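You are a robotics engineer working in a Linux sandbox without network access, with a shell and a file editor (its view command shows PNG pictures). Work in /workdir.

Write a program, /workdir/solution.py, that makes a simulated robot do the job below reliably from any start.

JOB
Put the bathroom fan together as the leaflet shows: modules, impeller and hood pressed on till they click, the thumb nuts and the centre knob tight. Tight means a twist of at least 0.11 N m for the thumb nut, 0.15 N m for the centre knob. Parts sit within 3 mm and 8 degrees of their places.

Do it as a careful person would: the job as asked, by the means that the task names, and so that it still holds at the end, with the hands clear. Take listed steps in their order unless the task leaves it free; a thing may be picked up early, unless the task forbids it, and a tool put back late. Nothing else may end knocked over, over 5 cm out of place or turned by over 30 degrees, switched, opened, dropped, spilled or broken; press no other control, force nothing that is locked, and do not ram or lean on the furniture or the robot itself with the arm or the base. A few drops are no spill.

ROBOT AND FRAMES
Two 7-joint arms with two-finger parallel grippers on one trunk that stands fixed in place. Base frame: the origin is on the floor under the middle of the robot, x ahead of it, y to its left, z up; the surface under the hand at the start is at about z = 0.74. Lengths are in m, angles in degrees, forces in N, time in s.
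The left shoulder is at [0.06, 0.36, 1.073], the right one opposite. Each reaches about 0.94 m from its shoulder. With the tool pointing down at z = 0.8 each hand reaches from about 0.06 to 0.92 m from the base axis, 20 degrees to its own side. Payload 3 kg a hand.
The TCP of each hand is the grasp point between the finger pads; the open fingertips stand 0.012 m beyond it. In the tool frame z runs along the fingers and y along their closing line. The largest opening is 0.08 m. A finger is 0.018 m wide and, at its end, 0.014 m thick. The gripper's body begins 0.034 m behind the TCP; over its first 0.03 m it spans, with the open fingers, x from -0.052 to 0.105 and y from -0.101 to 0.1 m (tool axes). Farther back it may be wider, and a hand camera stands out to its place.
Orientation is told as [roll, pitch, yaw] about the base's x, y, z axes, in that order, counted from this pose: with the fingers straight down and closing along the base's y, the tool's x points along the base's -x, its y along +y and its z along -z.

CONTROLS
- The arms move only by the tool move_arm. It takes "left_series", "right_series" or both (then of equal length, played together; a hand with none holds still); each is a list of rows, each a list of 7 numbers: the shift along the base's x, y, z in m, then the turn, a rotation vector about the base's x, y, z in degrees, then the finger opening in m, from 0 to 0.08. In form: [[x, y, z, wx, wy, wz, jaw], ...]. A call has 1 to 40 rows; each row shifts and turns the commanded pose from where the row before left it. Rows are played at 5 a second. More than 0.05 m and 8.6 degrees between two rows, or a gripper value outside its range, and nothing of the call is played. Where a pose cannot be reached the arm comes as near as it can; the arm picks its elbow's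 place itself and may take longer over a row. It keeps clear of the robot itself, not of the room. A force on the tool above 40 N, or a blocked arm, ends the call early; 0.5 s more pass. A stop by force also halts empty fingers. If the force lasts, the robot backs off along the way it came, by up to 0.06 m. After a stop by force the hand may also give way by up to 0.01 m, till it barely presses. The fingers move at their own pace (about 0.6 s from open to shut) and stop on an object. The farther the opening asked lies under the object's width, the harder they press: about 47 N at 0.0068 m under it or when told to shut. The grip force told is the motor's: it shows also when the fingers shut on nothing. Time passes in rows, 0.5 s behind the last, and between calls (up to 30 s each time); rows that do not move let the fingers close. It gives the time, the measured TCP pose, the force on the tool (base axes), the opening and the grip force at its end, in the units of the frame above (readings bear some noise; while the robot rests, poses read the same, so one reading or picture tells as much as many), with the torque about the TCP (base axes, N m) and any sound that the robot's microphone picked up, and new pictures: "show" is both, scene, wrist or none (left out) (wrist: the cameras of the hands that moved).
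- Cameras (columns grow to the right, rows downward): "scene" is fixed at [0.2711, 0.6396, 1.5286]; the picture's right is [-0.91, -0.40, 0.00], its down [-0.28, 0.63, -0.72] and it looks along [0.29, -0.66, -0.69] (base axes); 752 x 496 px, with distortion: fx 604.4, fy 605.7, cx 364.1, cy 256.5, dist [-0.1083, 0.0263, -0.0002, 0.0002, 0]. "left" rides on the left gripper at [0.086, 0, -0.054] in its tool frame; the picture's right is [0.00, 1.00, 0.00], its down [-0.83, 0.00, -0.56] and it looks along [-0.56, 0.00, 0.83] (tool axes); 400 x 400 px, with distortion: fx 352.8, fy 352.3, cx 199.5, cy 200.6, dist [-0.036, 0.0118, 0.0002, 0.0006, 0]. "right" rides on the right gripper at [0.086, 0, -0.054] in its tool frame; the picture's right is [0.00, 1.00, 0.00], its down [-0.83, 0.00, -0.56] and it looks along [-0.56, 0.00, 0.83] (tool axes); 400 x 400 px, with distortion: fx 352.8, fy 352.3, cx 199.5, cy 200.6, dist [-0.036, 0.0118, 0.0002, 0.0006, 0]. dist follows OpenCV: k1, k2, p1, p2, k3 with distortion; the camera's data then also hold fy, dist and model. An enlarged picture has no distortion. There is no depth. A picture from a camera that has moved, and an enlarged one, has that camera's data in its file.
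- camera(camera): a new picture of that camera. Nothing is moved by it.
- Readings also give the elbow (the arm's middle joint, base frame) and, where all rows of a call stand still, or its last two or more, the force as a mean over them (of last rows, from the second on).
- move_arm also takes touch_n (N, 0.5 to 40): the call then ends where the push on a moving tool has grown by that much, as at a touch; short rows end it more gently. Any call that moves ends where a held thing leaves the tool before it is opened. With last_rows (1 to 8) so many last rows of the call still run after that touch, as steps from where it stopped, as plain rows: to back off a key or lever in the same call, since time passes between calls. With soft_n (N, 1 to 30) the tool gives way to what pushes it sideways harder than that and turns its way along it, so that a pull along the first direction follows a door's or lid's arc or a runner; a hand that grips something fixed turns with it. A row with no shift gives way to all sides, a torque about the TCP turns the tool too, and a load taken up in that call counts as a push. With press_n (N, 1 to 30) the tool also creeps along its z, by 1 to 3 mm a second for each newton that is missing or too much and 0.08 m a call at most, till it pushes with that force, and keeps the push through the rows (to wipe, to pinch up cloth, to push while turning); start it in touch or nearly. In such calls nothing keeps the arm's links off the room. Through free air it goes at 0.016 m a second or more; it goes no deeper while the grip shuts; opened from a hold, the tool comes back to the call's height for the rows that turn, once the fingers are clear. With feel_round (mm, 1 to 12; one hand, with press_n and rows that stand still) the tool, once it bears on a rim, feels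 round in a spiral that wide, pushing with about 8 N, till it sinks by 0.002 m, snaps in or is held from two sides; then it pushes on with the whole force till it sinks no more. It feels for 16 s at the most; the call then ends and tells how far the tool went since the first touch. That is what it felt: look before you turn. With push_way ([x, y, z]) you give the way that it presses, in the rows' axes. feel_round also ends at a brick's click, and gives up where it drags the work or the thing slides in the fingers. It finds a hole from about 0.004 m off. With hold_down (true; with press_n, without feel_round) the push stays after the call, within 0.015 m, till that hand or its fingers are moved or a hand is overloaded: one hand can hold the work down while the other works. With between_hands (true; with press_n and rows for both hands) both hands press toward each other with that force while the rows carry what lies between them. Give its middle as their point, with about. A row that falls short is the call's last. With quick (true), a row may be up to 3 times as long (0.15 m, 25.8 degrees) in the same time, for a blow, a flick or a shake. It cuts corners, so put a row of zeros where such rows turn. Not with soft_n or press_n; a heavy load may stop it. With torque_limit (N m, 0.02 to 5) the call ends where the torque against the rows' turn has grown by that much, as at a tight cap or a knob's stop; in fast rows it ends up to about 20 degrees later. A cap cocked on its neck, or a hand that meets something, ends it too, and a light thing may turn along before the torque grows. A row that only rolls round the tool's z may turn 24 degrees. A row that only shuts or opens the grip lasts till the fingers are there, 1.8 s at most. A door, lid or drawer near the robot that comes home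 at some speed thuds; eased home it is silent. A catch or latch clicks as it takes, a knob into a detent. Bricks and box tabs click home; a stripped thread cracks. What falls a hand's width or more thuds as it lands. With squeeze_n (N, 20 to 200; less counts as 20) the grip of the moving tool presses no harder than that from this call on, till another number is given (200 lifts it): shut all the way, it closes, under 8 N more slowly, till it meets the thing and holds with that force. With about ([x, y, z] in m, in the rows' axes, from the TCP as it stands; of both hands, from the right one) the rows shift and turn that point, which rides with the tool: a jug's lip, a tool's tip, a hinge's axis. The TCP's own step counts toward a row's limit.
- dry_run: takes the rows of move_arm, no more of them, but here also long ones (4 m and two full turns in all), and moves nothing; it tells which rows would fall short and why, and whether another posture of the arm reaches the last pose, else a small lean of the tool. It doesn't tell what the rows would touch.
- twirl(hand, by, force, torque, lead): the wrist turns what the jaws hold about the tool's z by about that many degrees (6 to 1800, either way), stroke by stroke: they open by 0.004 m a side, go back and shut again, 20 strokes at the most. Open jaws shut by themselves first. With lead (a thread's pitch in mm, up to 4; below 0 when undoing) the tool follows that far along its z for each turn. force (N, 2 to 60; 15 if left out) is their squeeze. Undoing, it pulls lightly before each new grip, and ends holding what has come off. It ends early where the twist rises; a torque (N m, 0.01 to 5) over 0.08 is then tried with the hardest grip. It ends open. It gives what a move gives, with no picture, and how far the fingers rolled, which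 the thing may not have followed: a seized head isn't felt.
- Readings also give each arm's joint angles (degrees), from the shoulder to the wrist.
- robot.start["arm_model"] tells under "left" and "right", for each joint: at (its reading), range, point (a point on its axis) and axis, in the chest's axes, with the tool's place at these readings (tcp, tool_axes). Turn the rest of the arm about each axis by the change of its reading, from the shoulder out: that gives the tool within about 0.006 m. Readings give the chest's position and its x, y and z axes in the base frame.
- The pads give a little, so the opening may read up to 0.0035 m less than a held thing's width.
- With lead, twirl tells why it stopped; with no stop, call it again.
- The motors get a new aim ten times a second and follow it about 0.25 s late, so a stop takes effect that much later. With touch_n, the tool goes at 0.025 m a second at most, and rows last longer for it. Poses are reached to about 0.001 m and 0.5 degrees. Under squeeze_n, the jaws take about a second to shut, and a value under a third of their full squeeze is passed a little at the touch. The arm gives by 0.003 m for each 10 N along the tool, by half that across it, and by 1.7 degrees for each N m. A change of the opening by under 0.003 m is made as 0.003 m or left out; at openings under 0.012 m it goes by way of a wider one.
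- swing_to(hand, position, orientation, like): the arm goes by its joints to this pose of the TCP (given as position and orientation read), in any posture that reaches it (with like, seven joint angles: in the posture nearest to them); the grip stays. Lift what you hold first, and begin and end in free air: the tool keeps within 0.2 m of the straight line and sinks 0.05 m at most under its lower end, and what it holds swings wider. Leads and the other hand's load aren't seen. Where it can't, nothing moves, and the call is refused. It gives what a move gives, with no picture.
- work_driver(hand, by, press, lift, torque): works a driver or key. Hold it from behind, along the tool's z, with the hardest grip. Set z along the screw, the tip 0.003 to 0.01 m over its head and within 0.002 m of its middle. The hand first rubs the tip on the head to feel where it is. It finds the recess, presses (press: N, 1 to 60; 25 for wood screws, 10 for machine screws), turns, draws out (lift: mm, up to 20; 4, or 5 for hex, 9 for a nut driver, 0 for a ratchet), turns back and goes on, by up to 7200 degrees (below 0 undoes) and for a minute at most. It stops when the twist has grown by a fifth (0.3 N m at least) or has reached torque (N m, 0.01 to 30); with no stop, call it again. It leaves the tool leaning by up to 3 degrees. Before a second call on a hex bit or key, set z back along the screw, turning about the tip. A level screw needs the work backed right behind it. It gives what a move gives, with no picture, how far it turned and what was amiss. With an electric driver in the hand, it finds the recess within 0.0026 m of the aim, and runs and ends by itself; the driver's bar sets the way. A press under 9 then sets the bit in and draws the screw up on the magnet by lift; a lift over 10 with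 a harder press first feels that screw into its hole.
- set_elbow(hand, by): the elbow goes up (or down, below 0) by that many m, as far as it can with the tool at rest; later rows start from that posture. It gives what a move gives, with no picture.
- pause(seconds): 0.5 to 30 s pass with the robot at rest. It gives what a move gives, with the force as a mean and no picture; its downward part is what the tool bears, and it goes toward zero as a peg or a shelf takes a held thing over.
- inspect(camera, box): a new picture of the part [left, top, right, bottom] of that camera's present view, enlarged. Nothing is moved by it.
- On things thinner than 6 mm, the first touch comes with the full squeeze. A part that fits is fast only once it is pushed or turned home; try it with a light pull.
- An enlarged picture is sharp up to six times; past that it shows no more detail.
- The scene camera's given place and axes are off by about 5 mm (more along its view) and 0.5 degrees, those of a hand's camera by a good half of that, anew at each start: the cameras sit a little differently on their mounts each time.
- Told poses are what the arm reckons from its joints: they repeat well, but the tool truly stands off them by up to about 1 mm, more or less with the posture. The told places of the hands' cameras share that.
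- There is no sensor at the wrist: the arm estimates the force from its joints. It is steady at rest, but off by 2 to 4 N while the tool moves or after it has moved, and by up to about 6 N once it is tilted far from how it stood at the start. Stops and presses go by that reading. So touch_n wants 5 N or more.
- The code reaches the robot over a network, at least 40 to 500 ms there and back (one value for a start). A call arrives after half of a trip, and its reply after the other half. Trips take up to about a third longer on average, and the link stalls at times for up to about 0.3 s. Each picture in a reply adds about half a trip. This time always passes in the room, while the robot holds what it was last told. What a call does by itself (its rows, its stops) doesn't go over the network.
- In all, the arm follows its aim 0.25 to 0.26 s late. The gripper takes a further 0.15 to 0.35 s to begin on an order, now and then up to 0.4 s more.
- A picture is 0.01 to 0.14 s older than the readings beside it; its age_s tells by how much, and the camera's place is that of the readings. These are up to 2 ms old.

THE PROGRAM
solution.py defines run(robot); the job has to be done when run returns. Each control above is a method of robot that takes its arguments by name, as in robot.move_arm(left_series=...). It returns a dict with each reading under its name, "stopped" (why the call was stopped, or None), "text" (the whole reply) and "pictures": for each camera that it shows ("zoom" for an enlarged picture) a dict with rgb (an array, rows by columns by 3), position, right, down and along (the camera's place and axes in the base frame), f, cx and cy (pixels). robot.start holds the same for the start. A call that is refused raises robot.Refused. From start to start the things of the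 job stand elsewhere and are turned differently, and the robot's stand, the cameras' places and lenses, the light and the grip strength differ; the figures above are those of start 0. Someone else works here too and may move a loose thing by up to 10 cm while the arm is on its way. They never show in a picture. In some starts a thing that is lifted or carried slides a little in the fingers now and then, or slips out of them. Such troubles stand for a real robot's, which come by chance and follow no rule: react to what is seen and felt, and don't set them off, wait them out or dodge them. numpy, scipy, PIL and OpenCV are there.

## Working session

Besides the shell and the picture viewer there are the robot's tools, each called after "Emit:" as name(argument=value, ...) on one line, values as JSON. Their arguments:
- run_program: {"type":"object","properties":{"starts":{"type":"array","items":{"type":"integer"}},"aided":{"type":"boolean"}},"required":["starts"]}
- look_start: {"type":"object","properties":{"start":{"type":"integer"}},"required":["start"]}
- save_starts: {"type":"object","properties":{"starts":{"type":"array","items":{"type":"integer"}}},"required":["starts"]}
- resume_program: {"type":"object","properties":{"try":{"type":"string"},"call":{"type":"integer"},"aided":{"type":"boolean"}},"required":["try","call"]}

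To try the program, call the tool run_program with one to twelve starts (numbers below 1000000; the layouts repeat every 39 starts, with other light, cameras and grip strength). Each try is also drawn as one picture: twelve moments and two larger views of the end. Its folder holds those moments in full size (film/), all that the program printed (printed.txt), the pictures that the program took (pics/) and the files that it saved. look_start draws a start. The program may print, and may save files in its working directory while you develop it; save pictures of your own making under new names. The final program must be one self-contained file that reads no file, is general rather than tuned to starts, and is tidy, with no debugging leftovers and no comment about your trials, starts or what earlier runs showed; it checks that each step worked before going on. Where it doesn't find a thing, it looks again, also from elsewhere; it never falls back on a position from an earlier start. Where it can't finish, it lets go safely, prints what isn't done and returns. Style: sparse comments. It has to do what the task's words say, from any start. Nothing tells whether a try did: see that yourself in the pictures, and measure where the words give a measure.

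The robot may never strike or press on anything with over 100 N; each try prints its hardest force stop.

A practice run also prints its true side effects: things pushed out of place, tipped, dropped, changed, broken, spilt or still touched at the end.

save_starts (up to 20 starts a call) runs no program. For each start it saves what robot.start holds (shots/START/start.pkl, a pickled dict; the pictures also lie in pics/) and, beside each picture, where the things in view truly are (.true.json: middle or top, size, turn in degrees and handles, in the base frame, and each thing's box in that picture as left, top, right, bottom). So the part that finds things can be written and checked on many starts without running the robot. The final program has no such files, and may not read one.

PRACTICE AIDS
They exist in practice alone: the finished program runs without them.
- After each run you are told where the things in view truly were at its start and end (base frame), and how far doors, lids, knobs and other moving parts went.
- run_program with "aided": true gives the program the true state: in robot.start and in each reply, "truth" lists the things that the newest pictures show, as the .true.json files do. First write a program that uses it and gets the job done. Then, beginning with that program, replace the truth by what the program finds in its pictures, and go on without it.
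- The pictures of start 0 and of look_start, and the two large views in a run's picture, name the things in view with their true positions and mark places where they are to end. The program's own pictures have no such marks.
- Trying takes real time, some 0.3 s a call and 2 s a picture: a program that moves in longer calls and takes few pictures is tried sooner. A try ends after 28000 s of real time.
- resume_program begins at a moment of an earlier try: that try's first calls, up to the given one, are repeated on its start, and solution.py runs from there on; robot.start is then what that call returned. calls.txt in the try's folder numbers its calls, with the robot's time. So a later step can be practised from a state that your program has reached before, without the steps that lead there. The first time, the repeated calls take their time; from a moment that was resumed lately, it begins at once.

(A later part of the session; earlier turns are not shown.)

Emit:
run_program(starts=[0,2,3,4,7,8,9,10,11,12,13,14], aided=true)

```text
start 0: the program ran to its end; ended at 746 s after 598 calls; force stops 0; side effects: none; picture: runs/037_start0/film.png
truly, at the start (base frame, m): fan back plate middle [0.643, -0.136, 0.758], turned -74.0 degrees; rubber bush middle [0.507, 0.246, 0.745], turned -17.0 degrees; rubber bush middle [0.482, -0.21, 0.745], turned 127.0 degrees; rubber bush middle [0.508, 0.056, 0.745], turned -85.0 degrees; fan motor middle [0.659, 0.05, 0.769], turned -90.0 degrees; capacitor middle [0.457, -0.005, 0.757], turned -139.0 degrees; filter mat middle [0.864, -0.491, 0.748], turned 101.0 degrees; front disc middle [0.486, -0.35, 0.748], turned 80.0 degrees; thumb nut middle [0.501, 0.133, 0.746], turned -161.0 degrees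; thumb nut middle [0.742, 0.102, 0.746], turned 144.0 degrees; thumb nut middle [0.525, 0.021, 0.746], turned 91.0 degrees; impeller middle [0.732, 0.26, 0.753], turned -150.0 degrees; timer module middle [0.743, 0.039, 0.751], turned -174.0 degrees; humidity module middle [0.469, -0.158, 0.751], turned -82.0 degrees; fan hood middle [0.675, -0.385, 0.801], turned -91.0 degrees; centre knob middle [0.491, -0.534, 0.749], turned 58.0 degrees
truly, at the end (base frame, m): fan back plate middle [0.615, -0.115, 0.758], turned -74.0 degrees; rubber bush middle [0.507, 0.246, 0.745], turned -17.0 degrees; rubber bush middle [0.652, -0.084, 0.749], turned 169.0 degrees; fan motor middle [0.659, 0.05, 0.769], turned -90.0 degrees; capacitor middle [0.457, -0.005, 0.757], turned -139.0 degrees; filter mat middle [0.864, -0.491, 0.748], turned 101.0 degrees; front disc middle [0.486, -0.35, 0.748], turned 80.0 degrees; thumb nut middle [0.501, 0.133, 0.746], turned -161.0 degrees; thumb nut middle [0.742, 0.102, 0.746], turned 144.0 degrees; thumb nut middle [0.525, 0.021, 0.746], turned 91.0 degrees; impeller middle [0.732, 0.26, 0.753], turned -150.0 degrees; timer module middle [0.743, 0.039, 0.751], turned -174.0 degrees; humidity module middle [0.469, -0.158, 0.751], turned -82.0 degrees; fan hood middle [0.675, -0.385, 0.801], turned -91.0 degrees; centre knob middle [0.491, -0.534, 0.749], turned 58.0 degrees
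the rubber bush does not go on
the right hand was stopped: stopped in row 8 (right hand): the held thing left the tool; the commanded pose is now the measured one
the right hand was stopped: stopped in row 19 (right hand): the held thing left the tool; the commanded pose is now the measured one
cannot find the rubber bush
cannot find the rubber bush
cannot find the rubber bush
giving up
not done: ['rubber bush', 'rubber bush', 'rubber bush', 'motor', 'thumb nut', 'thumb nut', 'thumb nut', 'humidity module', 'timer module', 'capacitor', 'impeller', 'hood', 'filter mat', 'front disc', 'centre knob']

start 2: the program ran to its end; ended at 1863 s after 647 calls; force stops 0; side effects: none; picture: runs/037_start2/film.png
truly, at the start (base frame, m): fan back plate middle [0.71, -0.1, 0.758], turned -90.0 degrees; rubber bush middle [0.566, 0.199, 0.745], turned -84.0 degrees; rubber bush middle [0.555, -0.066, 0.745], turned 156.0 degrees; rubber bush middle [0.634, 0.243, 0.745], turned -20.0 degrees; fan motor middle [0.75, 0.087, 0.769], turned 119.0 degrees; capacitor middle [0.592, 0.053, 0.757], turned -88.0 degrees; filter mat middle [0.773, -0.566, 0.748], turned -109.0 degrees; front disc middle [0.605, -0.319, 0.748], turned 177.0 degrees; thumb nut middle [0.899, 0.12, 0.746], turned -19.0 degrees; thumb nut middle [0.572, -0.004, 0.746], turned -6.0 degrees; thumb nut middle [0.619, 0.196, 0.746], turned 154.0 degrees; impeller middle [0.757, 0.295, 0.753], turned 36.0 degrees; timer module middle [0.669, 0.402, 0.751], turned -161.0 degrees; humidity module middle [0.603, 0.346, 0.751], turned 75.0 degrees; fan hood middle [0.821, -0.336, 0.801], turned -107.0 degrees; centre knob middle [0.554, -0.485, 0.749], turned -35.0 degrees
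truly, at the end (base frame, m): fan back plate middle [0.643, -0.067, 0.758], turned -90.0 degrees; rubber bush middle [0.614, -0.02, 0.755], turned -35.0 degrees; rubber bush middle [0.697, -0.066, 0.755], turned 42.0 degrees; fan motor middle [0.635, -0.078, 0.777], turned 150.0 degrees; capacitor middle [0.581, -0.067, 0.761], turned -87.0 degrees; filter mat middle [0.642, -0.068, 0.83], turned -78.0 degrees; front disc middle [0.643, -0.068, 0.848], turned -167.0 degrees; thumb nut middle [0.615, -0.115, 0.769], turned -37.0 degrees; thumb nut middle [0.698, -0.067, 0.769], turned 151.0 degrees; impeller middle [0.643, -0.066, 0.801], turned 6.0 degrees; timer module middle [0.699, -0.014, 0.763], turned -90.0 degrees; humidity module middle [0.7, -0.12, 0.763], turned 91.0 degrees; fan hood middle [0.643, -0.067, 0.805], turned -90.0 degrees; centre knob middle [0.643, -0.067, 0.865], turned -15.0 degrees
not done: []

start 3: the program ran to its end; ended at 1484 s after 584 calls; force stops 0; side effects: none; picture: runs/037_start3/film.png
truly, at the start (base frame, m): fan back plate middle [0.663, 0.043, 0.758], turned -89.0 degrees; rubber bush middle [0.79, 0.141, 0.745], turned 128.0 degrees; rubber bush middle [0.508, 0.376, 0.745], turned 49.0 degrees; rubber bush middle [0.528, 0.103, 0.745], turned -153.0 degrees; fan motor middle [0.716, 0.242, 0.769], turned -28.0 degrees; capacitor middle [0.612, 0.449, 0.757], turned 12.0 degrees; filter mat middle [0.841, -0.36, 0.748], turned 76.0 degrees; front disc middle [0.573, -0.173, 0.748], turned -83.0 degrees; thumb nut middle [0.601, 0.338, 0.746], turned 50.0 degrees; thumb nut middle [0.567, 0.276, 0.746], turned -6.0 degrees; thumb nut middle [0.488, 0.245, 0.746], turned 59.0 degrees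; impeller middle [0.787, 0.449, 0.753], turned 145.0 degrees; timer module middle [0.513, 0.182, 0.751], turned 151.0 degrees; humidity module middle [0.496, 0.47, 0.751], turned -147.0 degrees; fan hood middle [0.775, -0.172, 0.801], turned -95.0 degrees; centre knob middle [0.549, -0.31, 0.749], turned -119.0 degrees
truly, at the end (base frame, m): fan back plate middle [0.624, 0.061, 0.758], turned -96.0 degrees; rubber bush middle [0.592, 0.017, 0.755], turned 105.0 degrees; rubber bush middle [0.678, 0.055, 0.755], turned 82.0 degrees; rubber bush middle [0.602, 0.111, 0.755], turned 150.0 degrees; fan motor middle [0.638, 0.06, 0.777], turned -96.0 degrees; filter mat middle [0.624, 0.06, 0.83], turned 55.0 degrees; front disc middle [0.624, 0.061, 0.848], turned -74.0 degrees; thumb nut middle [0.591, 0.017, 0.769], turned 18.0 degrees; thumb nut middle [0.602, 0.111, 0.769], turned -23.0 degrees; thumb nut middle [0.679, 0.055, 0.769], turned 47.0 degrees; impeller middle [0.624, 0.062, 0.801], turned 124.0 degrees; timer module middle [0.686, 0.108, 0.763], turned 85.0 degrees; fan hood middle [0.624, 0.061, 0.805], turned -96.0 degrees; centre knob middle [0.624, 0.061, 0.865], turned -105.0 degrees
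not done: []

start 4: the program ran to its end; ended at 1842 s after 596 calls; force stops 0; side effects: none; picture: runs/037_start4/film.png
truly, at the start (base frame, m): fan back plate middle [0.729, 0.073, 0.758], turned -88.0 degrees; rubber bush middle [0.555, 0.153, 0.745], turned 157.0 degrees; rubber bush middle [0.611, 0.232, 0.745], turned 158.0 degrees; rubber bush middle [0.543, 0.399, 0.745], turned -77.0 degrees; fan motor middle [0.84, 0.246, 0.769], turned -95.0 degrees; capacitor middle [0.878, 0.375, 0.757], turned -23.0 degrees; filter mat middle [0.603, -0.421, 0.748], turned -115.0 degrees; front disc middle [0.596, -0.182, 0.748], turned -14.0 degrees; thumb nut middle [0.875, 0.072, 0.746], turned -131.0 degrees; thumb nut middle [0.546, 0.298, 0.746], turned -138.0 degrees; thumb nut middle [0.6, 0.405, 0.746], turned 89.0 degrees; impeller middle [0.759, 0.393, 0.753], turned -97.0 degrees; timer module middle [0.745, 0.209, 0.751], turned -161.0 degrees; humidity module middle [0.611, 0.333, 0.751], turned 123.0 degrees; fan hood middle [0.813, -0.211, 0.801], turned -87.0 degrees; centre knob middle [0.558, 0.015, 0.749], turned 129.0 degrees
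truly, at the end (base frame, m): fan back plate middle [0.666, 0.078, 0.758], turned -91.0 degrees; rubber bush middle [0.638, 0.032, 0.755], turned -173.0 degrees; rubber bush middle [0.639, 0.127, 0.755], turned -144.0 degrees; rubber bush middle [0.72, 0.077, 0.755], turned -37.0 degrees; fan motor middle [0.679, 0.079, 0.777], turned -91.0 degrees; capacitor middle [0.605, 0.08, 0.761], turned -69.0 degrees; filter mat middle [0.666, 0.079, 0.83], turned -86.0 degrees; front disc middle [0.666, 0.079, 0.848], turned -20.0 degrees; thumb nut middle [0.639, 0.126, 0.769], turned -172.0 degrees; thumb nut middle [0.721, 0.078, 0.769], turned 79.0 degrees; impeller middle [0.666, 0.079, 0.801], turned -112.0 degrees; timer module middle [0.723, 0.131, 0.763], turned 89.0 degrees; humidity module middle [0.722, 0.025, 0.763], turned 88.0 degrees; fan hood middle [0.666, 0.078, 0.805], turned -91.0 degrees; centre knob middle [0.666, 0.078, 0.865], turned 117.0 degrees
not done: []

start 7: the program ran to its end; ended at 1804 s after 715 calls; force stops 0; side effects: none; picture: runs/037_start7/film.png
truly, at the start (base frame, m): fan back plate middle [0.806, -0.04, 0.758], turned 70.0 degrees; rubber bush middle [0.657, 0.066, 0.745], turned -95.0 degrees; rubber bush middle [0.596, 0.222, 0.745], turned 46.0 degrees; rubber bush middle [0.695, 0.254, 0.745], turned 29.0 degrees; fan motor middle [0.826, 0.18, 0.769], turned 13.0 degrees; capacitor middle [0.646, 0.147, 0.757], turned 120.0 degrees; filter mat middle [0.744, -0.536, 0.748], turned -103.0 degrees; front disc middle [0.671, -0.268, 0.748], turned -90.0 degrees; thumb nut middle [0.614, -0.014, 0.746], turned -164.0 degrees; thumb nut middle [0.642, 0.222, 0.746], turned -81.0 degrees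; thumb nut middle [0.655, -0.117, 0.746], turned -9.0 degrees; impeller middle [0.899, 0.336, 0.753], turned 64.0 degrees; timer module middle [0.719, 0.178, 0.751], turned 58.0 degrees; humidity module middle [0.843, 0.442, 0.751], turned 47.0 degrees; fan hood middle [0.856, -0.312, 0.801], turned 180.0 degrees; centre knob middle [0.582, -0.424, 0.749], turned -106.0 degrees
truly, at the end (base frame, m): fan back plate middle [0.682, -0.007, 0.758], turned 63.0 degrees; rubber bush middle [0.633, 0.018, 0.755], turned 109.0 degrees; rubber bush middle [0.728, 0.023, 0.755], turned 71.0 degrees; rubber bush middle [0.685, -0.063, 0.755], turned 98.0 degrees; fan motor middle [0.693, 0.001, 0.777], turned -57.0 degrees; capacitor middle [0.736, -0.035, 0.761], turned 137.0 degrees; front disc middle [0.681, -0.007, 0.848], turned -85.0 degrees; thumb nut middle [0.633, 0.017, 0.769], turned -104.0 degrees; impeller middle [0.682, -0.007, 0.801], turned 7.0 degrees; timer module middle [0.607, -0.029, 0.763], turned 63.0 degrees; humidity module middle [0.654, 0.066, 0.763], turned 63.0 degrees; fan hood middle [0.682, -0.007, 0.805], turned 153.0 degrees; centre knob middle [0.682, -0.007, 0.865], turned -80.0 degrees
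the motor does not go on
the impeller does not go on
not done: []

start 8: the program ran to its end; ended at 1675 s after 583 calls; force stops 0; side effects: none; picture: runs/037_start8/film.png
truly, at the start (base frame, m): fan back plate middle [0.671, -0.103, 0.758], turned 0.0 degrees; rubber bush middle [0.603, 0.353, 0.745], turned -43.0 degrees; rubber bush middle [0.526, 0.339, 0.745], turned -34.0 degrees; rubber bush middle [0.922, 0.278, 0.745], turned 142.0 degrees; fan motor middle [0.695, 0.103, 0.769], turned 30.0 degrees; capacitor middle [0.509, 0.21, 0.757], turned 10.0 degrees; filter mat middle [0.846, -0.538, 0.748], turned 83.0 degrees; front disc middle [0.544, -0.31, 0.748], turned -83.0 degrees; thumb nut middle [0.501, 0.006, 0.746], turned 24.0 degrees; thumb nut middle [0.627, 0.273, 0.746], turned 52.0 degrees; thumb nut middle [0.662, 0.221, 0.746], turned -158.0 degrees; impeller middle [0.729, 0.382, 0.753], turned -93.0 degrees; timer module middle [0.562, 0.154, 0.751], turned 78.0 degrees; humidity module middle [0.618, 0.438, 0.751], turned -63.0 degrees; fan hood middle [0.739, -0.345, 0.801], turned -85.0 degrees; centre knob middle [0.658, -0.548, 0.749], turned 114.0 degrees
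truly, at the end (base frame, m): fan back plate middle [0.656, -0.105, 0.758], turned -3.0 degrees; rubber bush middle [0.607, -0.13, 0.755], turned 21.0 degrees; rubber bush middle [0.702, -0.135, 0.755], turned -40.0 degrees; fan motor middle [0.657, -0.091, 0.777], turned -2.0 degrees; filter mat middle [0.657, -0.105, 0.83], turned -175.0 degrees; front disc middle [0.656, -0.105, 0.848], turned -71.0 degrees; thumb nut middle [0.702, -0.135, 0.769], turned 47.0 degrees; thumb nut middle [0.607, -0.13, 0.769], turned 135.0 degrees; impeller middle [0.656, -0.105, 0.801], turned -125.0 degrees; fan hood middle [0.656, -0.105, 0.805], turned -93.0 degrees; centre knob middle [0.656, -0.105, 0.865], turned 131.0 degrees
not done: []

start 9: the program ran to its end; ended at 1484 s after 557 calls; force stops 0; side effects: none; picture: runs/037_start9/film.png
truly, at the start (base frame, m): fan back plate middle [0.625, 0.059, 0.758], turned -82.0 degrees; rubber bush middle [0.493, 0.15, 0.745], turned -160.0 degrees; rubber bush middle [0.468, 0.107, 0.745], turned -151.0 degrees; rubber bush middle [0.559, 0.229, 0.745], turned 13.0 degrees; fan motor middle [0.679, 0.279, 0.769], turned -72.0 degrees; capacitor middle [0.569, 0.275, 0.757], turned -8.0 degrees; filter mat middle [0.834, -0.39, 0.748], turned -87.0 degrees; front disc middle [0.522, -0.134, 0.748], turned -1.0 degrees; thumb nut middle [0.823, 0.249, 0.746], turned 92.0 degrees; thumb nut middle [0.817, 0.114, 0.746], turned -128.0 degrees; thumb nut middle [0.785, 0.513, 0.746], turned -113.0 degrees; impeller middle [0.664, 0.422, 0.753], turned -75.0 degrees; timer module middle [0.537, 0.414, 0.751], turned 159.0 degrees; humidity module middle [0.829, 0.401, 0.751], turned -160.0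 degrees; fan hood middle [0.722, -0.165, 0.801], turned -99.0 degrees; centre knob middle [0.625, -0.401, 0.749], turned -171.0 degrees
truly, at the end (base frame, m): fan back plate middle [0.655, 0.118, 0.758], turned -84.0 degrees; rubber bush middle [0.632, 0.068, 0.755], turned 133.0 degrees; fan motor middle [0.669, 0.119, 0.777], turned -85.0 degrees; capacitor middle [0.594, 0.112, 0.761], turned -2.0 degrees; filter mat middle [0.655, 0.118, 0.83], turned -21.0 degrees; front disc middle [0.655, 0.119, 0.848], turned 5.0 degrees; thumb nut middle [0.623, 0.163, 0.769], turned 62.0 degrees; thumb nut middle [0.632, 0.068, 0.769], turned 167.0 degrees; impeller middle [0.655, 0.118, 0.801], turned -100.0 degrees; humidity module middle [0.717, 0.071, 0.763], turned 96.0 degrees; fan hood middle [0.655, 0.118, 0.805], turned -84.0 degrees; centre knob middle [0.655, 0.118, 0.865], turned -146.0 degrees
the fingers did not close on the rubber bush
not done: []

start 10: the program ran to its end; ended at 1820 s after 670 calls; force stops 0; side effects: none; picture: runs/037_start10/film.png
truly, at the start (base frame, m): fan back plate middle [0.725, -0.086, 0.758], turned 99.0 degrees; rubber bush middle [0.536, 0.237, 0.745], turned -31.0 degrees; rubber bush middle [0.814, 0.101, 0.745], turned 102.0 degrees; rubber bush middle [0.597, 0.217, 0.745], turned 154.0 degrees; fan motor middle [0.734, 0.096, 0.769], turned -94.0 degrees; capacitor middle [0.536, -0.01, 0.757], turned 15.0 degrees; filter mat middle [0.853, -0.535, 0.748], turned 122.0 degrees; front disc middle [0.586, -0.398, 0.748], turned 0.0 degrees; thumb nut middle [0.83, 0.17, 0.746], turned 49.0 degrees; thumb nut middle [0.874, 0.033, 0.746], turned 51.0 degrees; thumb nut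 middle [0.587, 0.173, 0.746], turned -40.0 degrees; impeller middle [0.831, 0.288, 0.753], turned 160.0 degrees; timer module middle [0.645, 0.23, 0.751], turned 92.0 degrees; humidity module middle [0.63, 0.351, 0.751], turned 25.0 degrees; fan hood middle [0.789, -0.305, 0.801], turned -92.0 degrees; centre knob middle [0.662, -0.591, 0.749], turned 68.0 degrees
truly, at the end (base frame, m): fan back plate middle [0.69, -0.042, 0.758], turned 98.0 degrees; rubber bush middle [0.724, -0.086, 0.755], turned 115.0 degrees; rubber bush middle [0.71, 0.009, 0.755], turned 62.0 degrees; rubber bush middle [0.636, -0.05, 0.755], turned -71.0 degrees; fan motor middle [0.695, -0.03, 0.777], turned -22.0 degrees; capacitor middle [0.751, -0.034, 0.761], turned 11.0 degrees; filter mat middle [0.69, -0.043, 0.83], turned -154.0 degrees; front disc middle [0.689, -0.043, 0.848], turned 21.0 degrees; thumb nut middle [0.724, -0.086, 0.769], turned 7.0 degrees; thumb nut middle [0.711, 0.009, 0.769], turned 134.0 degrees; thumb nut middle [0.636, -0.05, 0.769], turned -29.0 degrees; impeller middle [0.69, -0.043, 0.801], turned 122.0 degrees; timer module middle [0.641, -0.103, 0.763], turned 98.0 degrees; humidity module middle [0.626, 0.002, 0.763], turned -82.0 degrees; fan hood middle [0.69, -0.042, 0.805], turned -82.0 degrees; centre knob middle [0.69, -0.042, 0.865], turned 103.0 degrees
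the rubber bush does not go on
not done: []

start 11: the program ran to its end; ended at 1753 s after 620 calls; force stops 0; side effects: none; picture: runs/037_start11/film.png
truly, at the start (base frame, m): fan back plate middle [0.67, -0.15, 0.758], turned 93.0 degrees; rubber bush middle [0.614, 0.128, 0.745], turned -36.0 degrees; rubber bush middle [0.662, 0.201, 0.745], turned -58.0 degrees; rubber bush middle [0.689, 0.123, 0.745], turned 73.0 degrees; fan motor middle [0.901, 0.077, 0.769], turned 173.0 degrees; capacitor middle [0.686, -0.006, 0.757], turned 12.0 degrees; filter mat middle [0.88, -0.593, 0.748], turned -10.0 degrees; front disc middle [0.646, -0.396, 0.748], turned -180.0 degrees; thumb nut middle [0.804, -0.163, 0.746], turned 0.0 degrees; thumb nut middle [0.681, 0.35, 0.746], turned 148.0 degrees; thumb nut middle [0.809, -0.119, 0.746], turned -145.0 degrees; impeller middle [0.853, 0.206, 0.753], turned 101.0 degrees; timer module middle [0.681, 0.269, 0.751], turned -2.0 degrees; humidity module middle [0.701, 0.056, 0.751], turned -69.0 degrees; fan hood middle [0.828, -0.403, 0.801], turned -93.0 degrees; centre knob middle [0.659, -0.571, 0.749], turned 112.0 degrees
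truly, at the end (base frame, m): fan back plate middle [0.605, -0.146, 0.758], turned 90.0 degrees; rubber bush middle [0.55, -0.145, 0.755], turned -171.0 degrees; rubber bush middle [0.633, -0.098, 0.755], turned -13.0 degrees; rubber bush middle [0.632, -0.193, 0.755], turned 38.0 degrees; fan motor middle [0.59, -0.145, 0.777], turned 90.0 degrees; capacitor middle [0.666, -0.145, 0.761], turned -18.0 degrees; front disc middle [0.606, -0.145, 0.848], turned -161.0 degrees; thumb nut middle [0.632, -0.098, 0.769], turned 99.0 degrees; thumb nut middle [0.633, -0.193, 0.769], turned -91.0 degrees; impeller middle [0.604, -0.145, 0.801], turned 24.0 degrees; timer module middle [0.548, -0.199, 0.764], turned -89.0 degrees; humidity module middle [0.548, -0.093, 0.763], turned -90.0 degrees; fan hood middle [0.605, -0.146, 0.805], turned -90.0 degrees; centre knob middle [0.605, -0.146, 0.865], turned 130.0 degrees
the impeller does not go on
not done: []

start 12: the program ran to its end; ended at 1839 s after 629 calls; force stops 0; side effects: none; picture: runs/037_start12/film.png
truly, at the start (base frame, m): fan back plate middle [0.615, -0.054, 0.758], turned -93.0 degrees; rubber bush middle [0.473, 0.128, 0.745], turned 173.0 degrees; rubber bush middle [0.666, 0.091, 0.745], turned -142.0 degrees; rubber bush middle [0.427, -0.089, 0.745], turned 8.0 degrees; fan motor middle [0.752, 0.131, 0.769], turned 99.0 degrees; capacitor middle [0.463, 0.089, 0.757], turned 121.0 degrees; filter mat middle [0.817, -0.463, 0.748], turned 63.0 degrees; front disc middle [0.472, -0.262, 0.748], turned 94.0 degrees; thumb nut middle [0.475, 0.027, 0.746], turned -65.0 degrees; thumb nut middle [0.6, 0.123, 0.746], turned 127.0 degrees; thumb nut middle [0.548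, 0.405, 0.746], turned 162.0 degrees; impeller middle [0.726, 0.323, 0.753], turned 6.0 degrees; timer module middle [0.63, 0.331, 0.751], turned -106.0 degrees; humidity module middle [0.482, 0.288, 0.751], turned -90.0 degrees; fan hood middle [0.684, -0.265, 0.801], turned 87.0 degrees; centre knob middle [0.476, -0.422, 0.749], turned 16.0 degrees
truly, at the end (base frame, m): fan back plate middle [0.593, 0.009, 0.758], turned -95.0 degrees; rubber bush middle [0.561, -0.035, 0.755], turned -95.0 degrees; fan motor middle [0.584, -0.002, 0.777], turned 144.0 degrees; filter mat middle [0.593, 0.009, 0.83], turned 133.0 degrees; front disc middle [0.593, 0.01, 0.848], turned 104.0 degrees; thumb nut middle [0.57, 0.059, 0.769], turned 121.0 degrees; impeller middle [0.593, 0.009, 0.801], turned -15.0 degrees; timer module middle [0.654, 0.057, 0.763], turned 85.0 degrees; fan hood middle [0.593, 0.009, 0.805], turned 85.0 degrees; centre knob middle [0.593, 0.009, 0.865], turned 47.0 degrees
not done: []

start 13: the program ran to its end; ended at 1931 s after 1068 calls; force stops 0; side effects: none; picture: runs/037_start13/film.png
truly, at the start (base frame, m): fan back plate middle [0.66, -0.1, 0.758], turned -90.0 degrees; rubber bush middle [0.504, 0.091, 0.745], turned -112.0 degrees; rubber bush middle [0.622, 0.051, 0.745], turned -59.0 degrees; rubber bush middle [0.695, 0.028, 0.745], turned 88.0 degrees; capacitor middle [0.773, 0.187, 0.757], turned 144.0 degrees; filter mat middle [0.733, -0.491, 0.748], turned -88.0 degrees; front disc middle [0.547, -0.448, 0.748], turned -90.0 degrees; thumb nut middle [0.488, -0.106, 0.746], turned -2.0 degrees; thumb nut middle [0.497, 0.177, 0.746], turned -86.0 degrees; thumb nut middle [0.609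, 0.148, 0.746], turned 169.0 degrees; impeller middle [0.844, 0.297, 0.753], turned -170.0 degrees; timer module middle [0.747, 0.089, 0.751], turned 107.0 degrees; humidity module middle [0.834, 0.188, 0.751], turned -161.0 degrees; fan hood middle [0.742, -0.312, 0.801], turned -85.0 degrees; centre knob middle [0.864, -0.51, 0.749], turned 35.0 degrees
truly, at the end (base frame, m): fan back plate middle [0.618, -0.067, 0.758], turned -94.0 degrees; rubber bush middle [0.673, -0.07, 0.755], turned 10.0 degrees; rubber bush middle [0.594, -0.018, 0.755], turned 26.0 degrees; rubber bush middle [0.588, -0.113, 0.755], turned -53.0 degrees; capacitor middle [0.558, -0.063, 0.761], turned 140.0 degrees; front disc middle [0.618, -0.067, 0.849], turned -64.0 degrees; thumb nut middle [0.594, -0.017, 0.769], turned -21.0 degrees; thumb nut middle [0.673, -0.071, 0.769], turned -82.0 degrees; thumb nut middle [0.588, -0.112, 0.769], turned 143.0 degrees; impeller middle [0.619, -0.067, 0.801], turned 125.0 degrees; timer module middle [0.678, -0.018, 0.763], turned 86.0 degrees; humidity module middle [0.671, -0.124, 0.763], turned -92.0 degrees; fan hood middle [0.618, -0.067, 0.805], turned -94.0 degrees; centre knob middle [0.584, -0.12, 0.848], turned -170.0 degrees
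the centre knob does not sit as it should
cannot find the centre knob
cannot find the centre knob
cannot find the centre knob
cannot find the centre knob
cannot find the centre knob
giving up
not done: ['centre knob']

start 14: the program ran to its end; ended at 1816 s after 577 calls; force stops 0; side effects: none; picture: runs/037_start14/film.png
truly, at the start (base frame, m): fan back plate middle [0.734, 0.019, 0.758], turned 152.0 degrees; rubber bush middle [0.5, 0.162, 0.745], turned 67.0 degrees; rubber bush middle [0.463, -0.039, 0.745], turned 70.0 degrees; rubber bush middle [0.658, 0.377, 0.745], turned -137.0 degrees; fan motor middle [0.71, 0.257, 0.769], turned -100.0 degrees; capacitor middle [0.581, 0.084, 0.757], turned -30.0 degrees; filter mat middle [0.739, -0.465, 0.748], turned -167.0 degrees; front disc middle [0.499, -0.186, 0.748], turned -19.0 degrees; thumb nut middle [0.528, 0.035, 0.746], turned 110.0 degrees; thumb nut middle [0.539, -0.008, 0.746], turned 139.0 degrees; thumb nut middle [0.819, 0.321, 0.746], turned 119.0 degrees; impeller middle [0.762, 0.436, 0.753], turned 114.0 degrees; timer module middle [0.542, 0.355, 0.751], turned 160.0 degrees; humidity module middle [0.493, 0.213, 0.751], turned -35.0 degrees; fan hood middle [0.757, -0.241, 0.801], turned -104.0 degrees; centre knob middle [0.574, -0.452, 0.749], turned -108.0 degrees
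truly, at the end (base frame, m): fan back plate middle [0.679, 0.039, 0.758], turned 153.0 degrees; rubber bush middle [0.649, 0.085, 0.755], turned -111.0 degrees; fan motor middle [0.693, 0.04, 0.777], turned -87.0 degrees; capacitor middle [0.707, 0.093, 0.761], turned -27.0 degrees; filter mat middle [0.678, 0.039, 0.83], turned -134.0 degrees; front disc middle [0.679, 0.04, 0.848], turned -16.0 degrees; thumb nut middle [0.734, 0.042, 0.769], turned 99.0 degrees; impeller middle [0.679, 0.039, 0.801], turned 88.0 degrees; fan hood middle [0.679, 0.039, 0.805], turned -27.0 degrees; centre knob middle [0.679, 0.039, 0.865], turned -80.0 degrees
not done: []
```

```bash
cd /workdir; ls; ls runs | tail -5; wc -l dev/src/*; cat dev/build.sh dev/resume.sh dev/ed.py
```

```text
__pycache__
data_e1
data_e2
dev
mont.py
pics
runs
shots
solution.py
start0
tmp
truth.pkl
037_start3
037_start4
037_start7
037_start8
037_start9
  132 dev/src/10_geom.py
  200 dev/src/20_models.py
  193 dev/src/30_vision.py
  152 dev/src/40_arm.py
  119 dev/src/50_plan.py
  301 dev/src/60_bench.py
  319 dev/src/70_job.py
 1416 total
#!/bin/bash
# usage: build.sh [extra dev files...]
cd /workdir; cat dev/src/*.py > solution.py; for f in "$@"; do cat dev/$f >> solution.py; done; python3 -m py_compile solution.py
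#!/bin/bash
# usage: resume.sh run call [extra files]  -> builds a solution that continues from the saved state
cd /workdir; r=$1; c=$2; shift 2; dev/build.sh dbg.py "$@"
python3 - <<P >> solution.py
import base64,zlib
b=base64.b64encode(zlib.compress(open('runs/$r/state_$c.pkl','rb').read())).decode()
print(f"""
import base64,zlib
def _survey(job):
    _load(job,pickle.loads(zlib.decompress(base64.b64decode('{b}')))); _ST['n']=$c
Job.survey=_survey
_inst=Job.install
Job.install=lambda s,t: None if t.done else _inst(s,t)
""")
P
def sub(f,a,b,n=1):
    p='/workdir/dev/'+f; s=open(p).read(); assert s.count(a)>=1,(f,a); open(p,'w').write(s.replace(a,b) if n==0 else s.replace(a,b,n))
def between(f,a,b,new):
    p='/workdir/dev/'+f; s=open(p).read(); i=s.index(a); j=s.index(b,i+1) if b else len(s); open(p,'w').write(s[:i]+new+s[j:])
G,M,V,A,PL,B,J=['src/'+n+'.py' for n in '10_geom 20_models 30_vision 40_arm 50_plan 60_bench 70_job'.split()]; D='dbg.py'
```

```bash
cd /workdir; cat dev/src/10_geom.py dev/src/20_models.py
```

```text
"""Puts the bathroom fan together.

Lengths are in mm and angles in degrees, in the base frame with z counted from the table top.
Poses are 4 x 4 matrices.
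"""
import itertools
import re
from collections import namedtuple
from contextlib import suppress
from dataclasses import dataclass, replace

import cv2
import numpy as np
from numpy.linalg import inv, norm
from scipy.spatial import ConvexHull
from scipy.spatial.transform import Rotation

TABLE = np.array([0.0, 0.0, 740.0])
X, Y, Z = np.eye(3)


class Trouble(Exception):
    """A step did not work."""


# ---------------------------------------------------------------- geometry

def shift(x=0.0, y=0.0, z=0.0):
    pose = np.eye(4)
    pose[:3, 3] = x, y, z
    return pose


def turn(x=0.0, y=0.0, z=0.0):
    pose = np.eye(4)
    pose[:3, :3] = cv2.Rodrigues(np.radians([x, y, z]).astype(float))[0]
    return pose


def flat(x, y, z=0.0, yaw=0.0):
    return shift(x, y, z) @ turn(z=yaw)


DOWN = turn(y=180)


def tool(x, y, z, yaw=0.0, tilt=0.0):
    """A hand pose. A positive tilt lowers the camera's side."""
    return flat(x, y, z, yaw) @ turn(y=-tilt) @ DOWN


def place(pose, points):
    return np.asarray(points, float) @ pose[:3, :3].T + pose[:3, 3]


def place_all(poses, points):
    return points @ poses[:, :3, :3].transpose(0, 2, 1) + poses[:, None, :3, 3]


def spun(pose, angle, centre):
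    """A pose turned about the vertical through a point."""
    return flat(*centre[:2], 0, angle) @ shift(*-np.asarray(centre[:2])) @ pose


def level(pose, z):
    return shift(z=z - pose[2, 3]) @ pose


def rotvec(pose):
    return Rotation.from_matrix(pose[:3, :3]).as_rotvec(degrees=True)


def wrap(angle, period=360.0):
    return (angle + period / 2) % period - period / 2


def heading(vector):
    return np.degrees(np.arctan2(vector[..., 1], vector[..., 0]))


def lean(pose):
    return np.degrees(np.arccos(np.clip(pose[..., 2, 2], -1, 1)))


def apart(a, b):
    return norm((a - b)[..., :2], axis=-1)


def excess(value, limit):
    return np.maximum(value - limit, 0)


def spoke(angles):
    a = np.radians(angles)
    return np.stack([np.cos(a), np.sin(a), 0 * a], -1)


def block(xs, ys, zs):
    return np.array(list(itertools.product(xs, ys, zs)), float)


def lattice(xs, ys, zs, step):
    """Points all over the surface of a block."""
    points = block(*(np.linspace(a, b, int(np.ceil((b - a) / step)) + 1) for a, b in (xs, ys, zs)))
    return points[np.any((points == points.min(0)) | (points == points.max(0)), 1)]


def drum(radius, low, high, at=(0, 0), n=16):
    rim = spoke(np.arange(n) * 360 / n) * radius + (*at[:2], 0)
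    return np.vstack([rim + low * Z, rim + high * Z])


class Shape:
    """A body made of convex solids, each given by its corners."""

    def __init__(self, *solids):
        self.solids = solids
        self.faces = [np.unique(ConvexHull(solid).equations.round(4), axis=0) for solid in solids]
        self.corners = np.vstack(solids)
        self.middle = (self.corners.min(0) + self.corners.max(0)) / 2
        self.radius = norm(self.corners - self.middle, axis=1).max()

    def hides(self, pose, points, eye):
        """Which points the body keeps from the eye. Its own skin hides nothing."""
        points, eye = place(inv(pose), points), place(inv(pose), eye)
        hidden = np.zeros(len(points), bool)
        for faces in self.faces:
            a, b = (p @ faces[:, :3].T + faces[:, 3] + 0.9 for p in (points, eye))
            crossing = a / np.where(a == b, 1, a - b)
            enter = np.where(a > 0, np.where(b > 0, 1, crossing), 0).max(1)
            hidden |= enter < np.where((a <= 0) & (b > 0), crossing, 1).min(1)
        return hidden

# ---------------------------------------------------------------- what the parts look like
# An edge model has one row per sample: point, tangent, outward direction, the normals of the two
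# faces that meet there (equal for a marking), and the colour by which inside exceeds outside.

BRIGHT = np.ones(3) / 3
DARK = -BRIGHT
GREEN = np.array([-0.5, 1.0, -0.5])
BLUE = np.array([-0.8, 0.0, 0.8])
WARM = -BLUE
ANY = np.zeros(3)


def samples(points, tangent, out, face, other, colour):
    return np.stack(np.broadcast_arrays(points, tangent, out, face, other, colour), 1).astype(float)


def circle(radius, z, colour, face=None, at=(0, 0), angles=None, inward=False):
    """A marking on a level face or, with face, the outline of a cylinder's end."""
    out = spoke(np.arange(0, 360, 7.5) if angles is None else np.asarray(angles, float))
    points, tangent = out * radius + (*at[:2], z), np.cross(Z, out)
    if face is None:
        return samples(points, tangent, -out if inward else out, Z, Z, colour)
    return samples(points, tangent, out + face, face, out, colour)


def line(a, b, out, colour, faces=(Z, Z), n=8, margin=0.12):
    a, b = np.array(a, float), np.array(b, float)
    points = a + np.outer(np.linspace(margin, 1 - margin, n), b - a)
    return samples(points, (b - a) / norm(b - a), out, *faces, colour)


def oblong(width, depth, z, colour, face=None, at=(0, 0), n=8, margin=0.12):
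    half, rows = np.array([width, depth, 0]) / 2, []
    for out in (X, Y, -X, -Y):
        middle, along = out * half + (*at[:2], z), np.cross(Z, out) * half
        kind = (out, colour, (Z, Z)) if face is None else (out + face, colour, (face, out))
        rows.append(line(middle - along, middle + along, *kind, n, margin))
    return np.vstack(rows)


def cylinder(radius, low, high, colour):
    sides = [line(spoke(a) * radius + low * Z, spoke(a) * radius + high * Z, spoke(a), colour,
                  (spoke(a - 8), spoke(a + 8)), int(3 + (high - low) / 4)) for a in range(0, 360, 15)]
    return np.vstack([circle(radius, high, colour, Z), circle(radius, low, colour, -Z)] + sides)


def cuboid(xs, ys, zs, colour, bevel=0.0):
    ends, rows = np.array([xs, ys, zs], float), []
    for k, i, j in itertools.product(range(3), (0, 1), (0, 1)):
        u, v = (k + 1) % 3, (k + 2) % 3
        faces = np.eye(3)[u] * (2 * i - 1), np.eye(3)[v] * (2 * j - 1)
        corner = np.eye(3)[u] * ends[u, i] + np.eye(3)[v] * ends[v, j] - bevel * sum(faces)
        a, b = corner + np.outer(ends[k], np.eye(3)[k])
        rows.append(line(a, b, sum(faces), colour, faces, 10))
    return np.vstack(rows)


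STUDS = spoke(np.array([90, 210, 330])) * 55
SOCKETS = {"timer module": (-53, 57), "humidity module": (53, 57), "capacitor": (0, -61)}
PITCH = 0.8
TINTS = {"timer module": GREEN, "humidity module": BLUE}


def plate_edges():
    rows = [oblong(163.9, 163.9, 19.9, DARK, n=14), oblong(181.6, 181.6, 0.2, BRIGHT, -Z, n=10),
            circle(13.6, 15.5, WARM, Z, SOCKETS["capacitor"]),
            circle(10.55, 15.5, X, at=SOCKETS["capacitor"], inward=True)]
    for name, tint in TINTS.items():
        rows.append(oblong(25.1, 11, 13.8, DARK, at=SOCKETS[name], n=6, margin=0.2))
        rows.append(oblong(35.7, 21.7, 13.8, tint, Z, SOCKETS[name], 7))
    for a in range(0, 360, 30):
        rows.append(circle(39.8, 4.1, DARK, angles=a + np.linspace(7, 23, 4)))
        rows.append(circle(25.95, 4.1, DARK, angles=a + np.linspace(8, 22, 3), inward=True))
        for out in (spoke(a + 90), spoke(a - 90)):
            ends = np.outer((26, 40), spoke(a)) + 1.65 * out + 4.8 * Z
            rows.append(line(*ends, out + Z, BRIGHT, (Z, out), 3, 0.25))
    return np.vstack(rows)


def plate_shape():
    walls = [place(turn(z=a), block((82, 84.5), (-84.5, 84.5), (4, 20))) for a in range(0, 360, 90)]
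    studs = [drum(radius, 4, top, stud, 8) for stud in STUDS for radius, top in ((7.5, 10), (2.7, 37))]
    sockets = [block((-18, 18), (-11, 11), (4, 14)) + (*SOCKETS[name], 0) for name in TINTS]
    return Shape(block((-91, 91), (-91, 91), (0, 4)), drum(13.6, 4, 15.5, SOCKETS["capacitor"]),
                 *walls, *studs, *sockets)


def motor_edges():
    rows = [circle(20.9, 35.3, ANY, Z), circle(6, 39.4, ANY, angles=range(0, 360, 15))]
    for stud in STUDS:
        a = heading(stud)
        rows.append(circle(3.27, 13.2, DARK, at=stud, angles=range(0, 360, 20)))
        rows.append(circle(9.43, 13.2, BRIGHT, Z, stud, a + np.linspace(-115, 115, 20)))
        rows.append(circle(9.43, 10.5, ANY, -Z, stud, a + np.linspace(-115, 115, 12)))
        for out in (spoke(a + 90), spoke(a - 90)):
            rows.append(line(*(np.outer((30, 48), spoke(a)) + 7 * out + 13.2 * Z), out + Z, BRIGHT, (Z, out), 6))
    return np.vstack(rows)


def motor_shape():
    arms = [np.vstack([drum(9.4, 10.5, 13.2, stud, 8), drum(5, 10.5, 13.2, n=4)]) for stud in STUDS]
    return Shape(drum(21, 0, 35.3), drum(3, 35, 57.5, n=8), *arms)


def hood_edges():
    out = spoke(np.add.outer(np.arange(0, 360, 45), (12, 22.5, 33)).ravel())
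    rows = [oblong(177.7, 177.7, 77.7, BRIGHT, Z, n=24),
            samples(out * 49.6 + 77.8 * Z, np.cross(Z, out), Z - out, Z, -out, BRIGHT)]
    for radius, side in itertools.product((22.2, 29.17, 36.14, 43.1), (out, -out)):
        rows.append(samples(out * radius + side * 1.35 + 78.1 * Z, np.cross(Z, out), Z + side, Z, side, BRIGHT))
    for a, side in itertools.product(range(0, 360, 45), (90, -90)):
        ends = np.outer((25.7, 46.6), spoke(a)) + 1.68 * spoke(a + side) + 78.1 * Z
        rows.append(line(*ends, spoke(a + side) + Z, BRIGHT, (Z, spoke(a + side)), 4, 0))
    return np.vstack(rows)


def module_edges(name):
    return np.vstack([cuboid((-18.05, 18.05), (-11, 11), (8.8, 36), TINTS[name], 0.45),
                      cuboid((-11.9, 11.9), (-4.9, 4.9), (0, 9.1), DARK - TINTS[name] / 2, 0.2)])


def leaflet_edges():
    foot, top = np.array([-45.0, 0, 0]), np.array([148.0, 0, 265])
    face = (np.cross(top - foot, Y) / norm(top - foot),) * 2
    sides = [line(foot + 210 * out, top + 210 * out, out, BRIGHT, face, 30, 0.02) for out in (Y, -Y)]
    return np.vstack([line(foot - 210 * Y, foot + 210 * Y, foot - top, BRIGHT, face, 30, 0.02), *sides])


def leaflet_shape():
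    slope = np.linspace((-45, 0), (148, 265), 7)
    return Shape(*(np.vstack([block([x], (-210, 210), (0, z)) for x, z in pair]) for pair in zip(slope, slope[1:])))


# Tones are logarithms of brightness, red over blue and green over both, relative to the table,
# followed by how much each may vary.
TABLE_TONE = (0, 0, 0, 0.35, 0.05, 0.05)
WHITE = (0.55, 0.07, 0, 0.2, 0.06, 0.05)
SLOTTED = (0.05, 0.07, 0, 0.5, 0.07, 0.05)
STEEL = (0.22, 0.09, 0, 0.25, 0.04, 0.05)
BLACK = (-1.1, 0.05, 0, 0.45, 0.15, 0.1)


@dataclass(eq=False)
class Kind:
    name: str
    shape: Shape
    edges: np.ndarray
    patches: tuple           # the height at which they are seen, then rings: inner and outer radius, tone
    period: int = 0          # the turn after which it is the same again; 0 if round
    count: int = 1
    grip: float = 0.0        # height of the TCP on it
    widths: tuple = ()       # where it is held, along its x, y and z
    squeeze: float = 40.0
    soft: bool = False       # goes oval in the grip
    rests: tuple = (np.eye(4),)


def module(name, tone):
    shape = Shape(block((-18, 18), (-11, 11), (8.8, 36)), block((-12, 12), (-5, 5), (0, 8.8)))
    rests = np.eye(4), shift(z=11) @ turn(x=90) @ shift(z=-22), shift(z=18) @ turn(y=90) @ shift(z=-22)
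    return Kind(name, shape, module_edges(name), (18, (0, 11, tone), (32, 38, TABLE_TONE)), 180,
                grip=33, widths=(36, 22, 36), squeeze=200, rests=rests)


PLATE = Kind("back plate", plate_shape(), plate_edges(),
             (4, (0, 21, WHITE), (29, 37, (-0.2, 0.07, 0, 0.35, 0.07, 0.05)), (44, 70, WHITE),
              (115, 140, TABLE_TONE)), 360)
HOOD = Kind("hood", Shape(block((-89, 89), (-89, 89), (0, 78)), drum(15, 78, 97), drum(3, 97, 122, n=8)),
            hood_edges(), (78, (22, 47, (0.15, 0.07, 0, 0.25, 0.07, 0.05)), (55, 84, WHITE), (130, 160, TABLE_TONE)),
            90, grip=95, widths=(30, 30), squeeze=200)
LEAFLET = Kind("leaflet", leaflet_shape(), leaflet_edges(), (), 360)
DISC = Kind("front disc", Shape(drum(72, 0, 3, n=24), drum(20, 3, 16)),
            np.vstack([circle(71.6, 3, BRIGHT, Z), circle(71.6, 0, WARM, -Z), circle(3.58, 16, DARK)]),
            (3, (24, 66, (0.53, 0.19, 0.03, 0.2, 0.06, 0.05)), (77, 84, TABLE_TONE)), grip=18, widths=(40, 40))
MAT = Kind("filter mat", Shape(drum(60, 0, 4.2, n=24), drum(24, 4, 15)),
           np.vstack([circle(60, 4.2, DARK, Z), circle(55.9, 4.2, BRIGHT), circle(24, 15, DARK, Z),
                      circle(24, 4.2, DARK, -Z)]),
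           (8, (0, 21, BLACK), (30, 50, (0.3, -0.18, 0, 0.2, 0.07, 0.05))), grip=18, widths=(48, 48))
IMPELLER = Kind("impeller", Shape(drum(17, 0, 25.3), drum(48, 0, 14.5)),
                np.vstack([circle(3.37, 24.9, DARK), circle(17, 24.9, ANY, Z)]),
                (16, (0, 38, (-0.12, -0.68, 0.38, 0.35, 0.2, 0.12))), grip=28.5, widths=(34, 34), squeeze=200)
MOTOR = Kind("motor", motor_shape(), motor_edges(), (35, (0, 19, STEEL), (36, 46, TABLE_TONE)), 120,
             grip=28, widths=(42, 42))
TIMER = module("timer module", (-0.08, -0.08, 0.52, 0.35, 0.12, 0.15))
HUMIDITY = module("humidity module", (-0.03, -0.8, 0.02, 0.35, 0.22, 0.1))
CAPACITOR = Kind("capacitor", Shape(drum(10, 0, 34)),
                 np.vstack([cylinder(9.9, 1.3, 32.7, WARM), circle(7, 34.2, DARK)]),
                 (22, (0, 9, (-0.15, 1.0, 0, 0.4, 0.4, 0.08)), (28, 34, TABLE_TONE)), grip=34, widths=(20, 20, 34))
NUT = Kind("thumb nut", Shape(drum(10, 0, 12)),
           np.vstack([cylinder(10.05, 0.6, 11.3, WARM), circle(2.65, 11.6, DARK, Z)]),
           (9, (0, 8, (-0.06, 0.8, 0.22, 0.4, 0.3, 0.08)), (16, 21, TABLE_TONE)), count=3, grip=14, widths=(20, 20, 12))
BUSH = Kind("rubber bush", Shape(drum(8, 0, 10)), cylinder(7.95, 0.9, 9.1, DARK),
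            (6, (0, 6, BLACK), (14, 19, TABLE_TONE)), count=3, grip=13.5, widths=(16, 16, 10),
            squeeze=20, soft=True)
KNOB = Kind("centre knob", Shape(drum(13, 0, 14.6)),
            np.vstack([circle(12.5, 14.6, BRIGHT), circle(12.7, 0.3, ANY, -Z, angles=range(0, 360, 15))]),
            (15, (0, 10, STEEL), (19, 24, TABLE_TONE)), grip=16, widths=(26, 26))
LANDMARKS = (PLATE, HOOD, LEAFLET)
KINDS = (*LANDMARKS, DISC, MAT, IMPELLER, TIMER, HUMIDITY, CAPACITOR, NUT, BUSH, MOTOR, KNOB)
```

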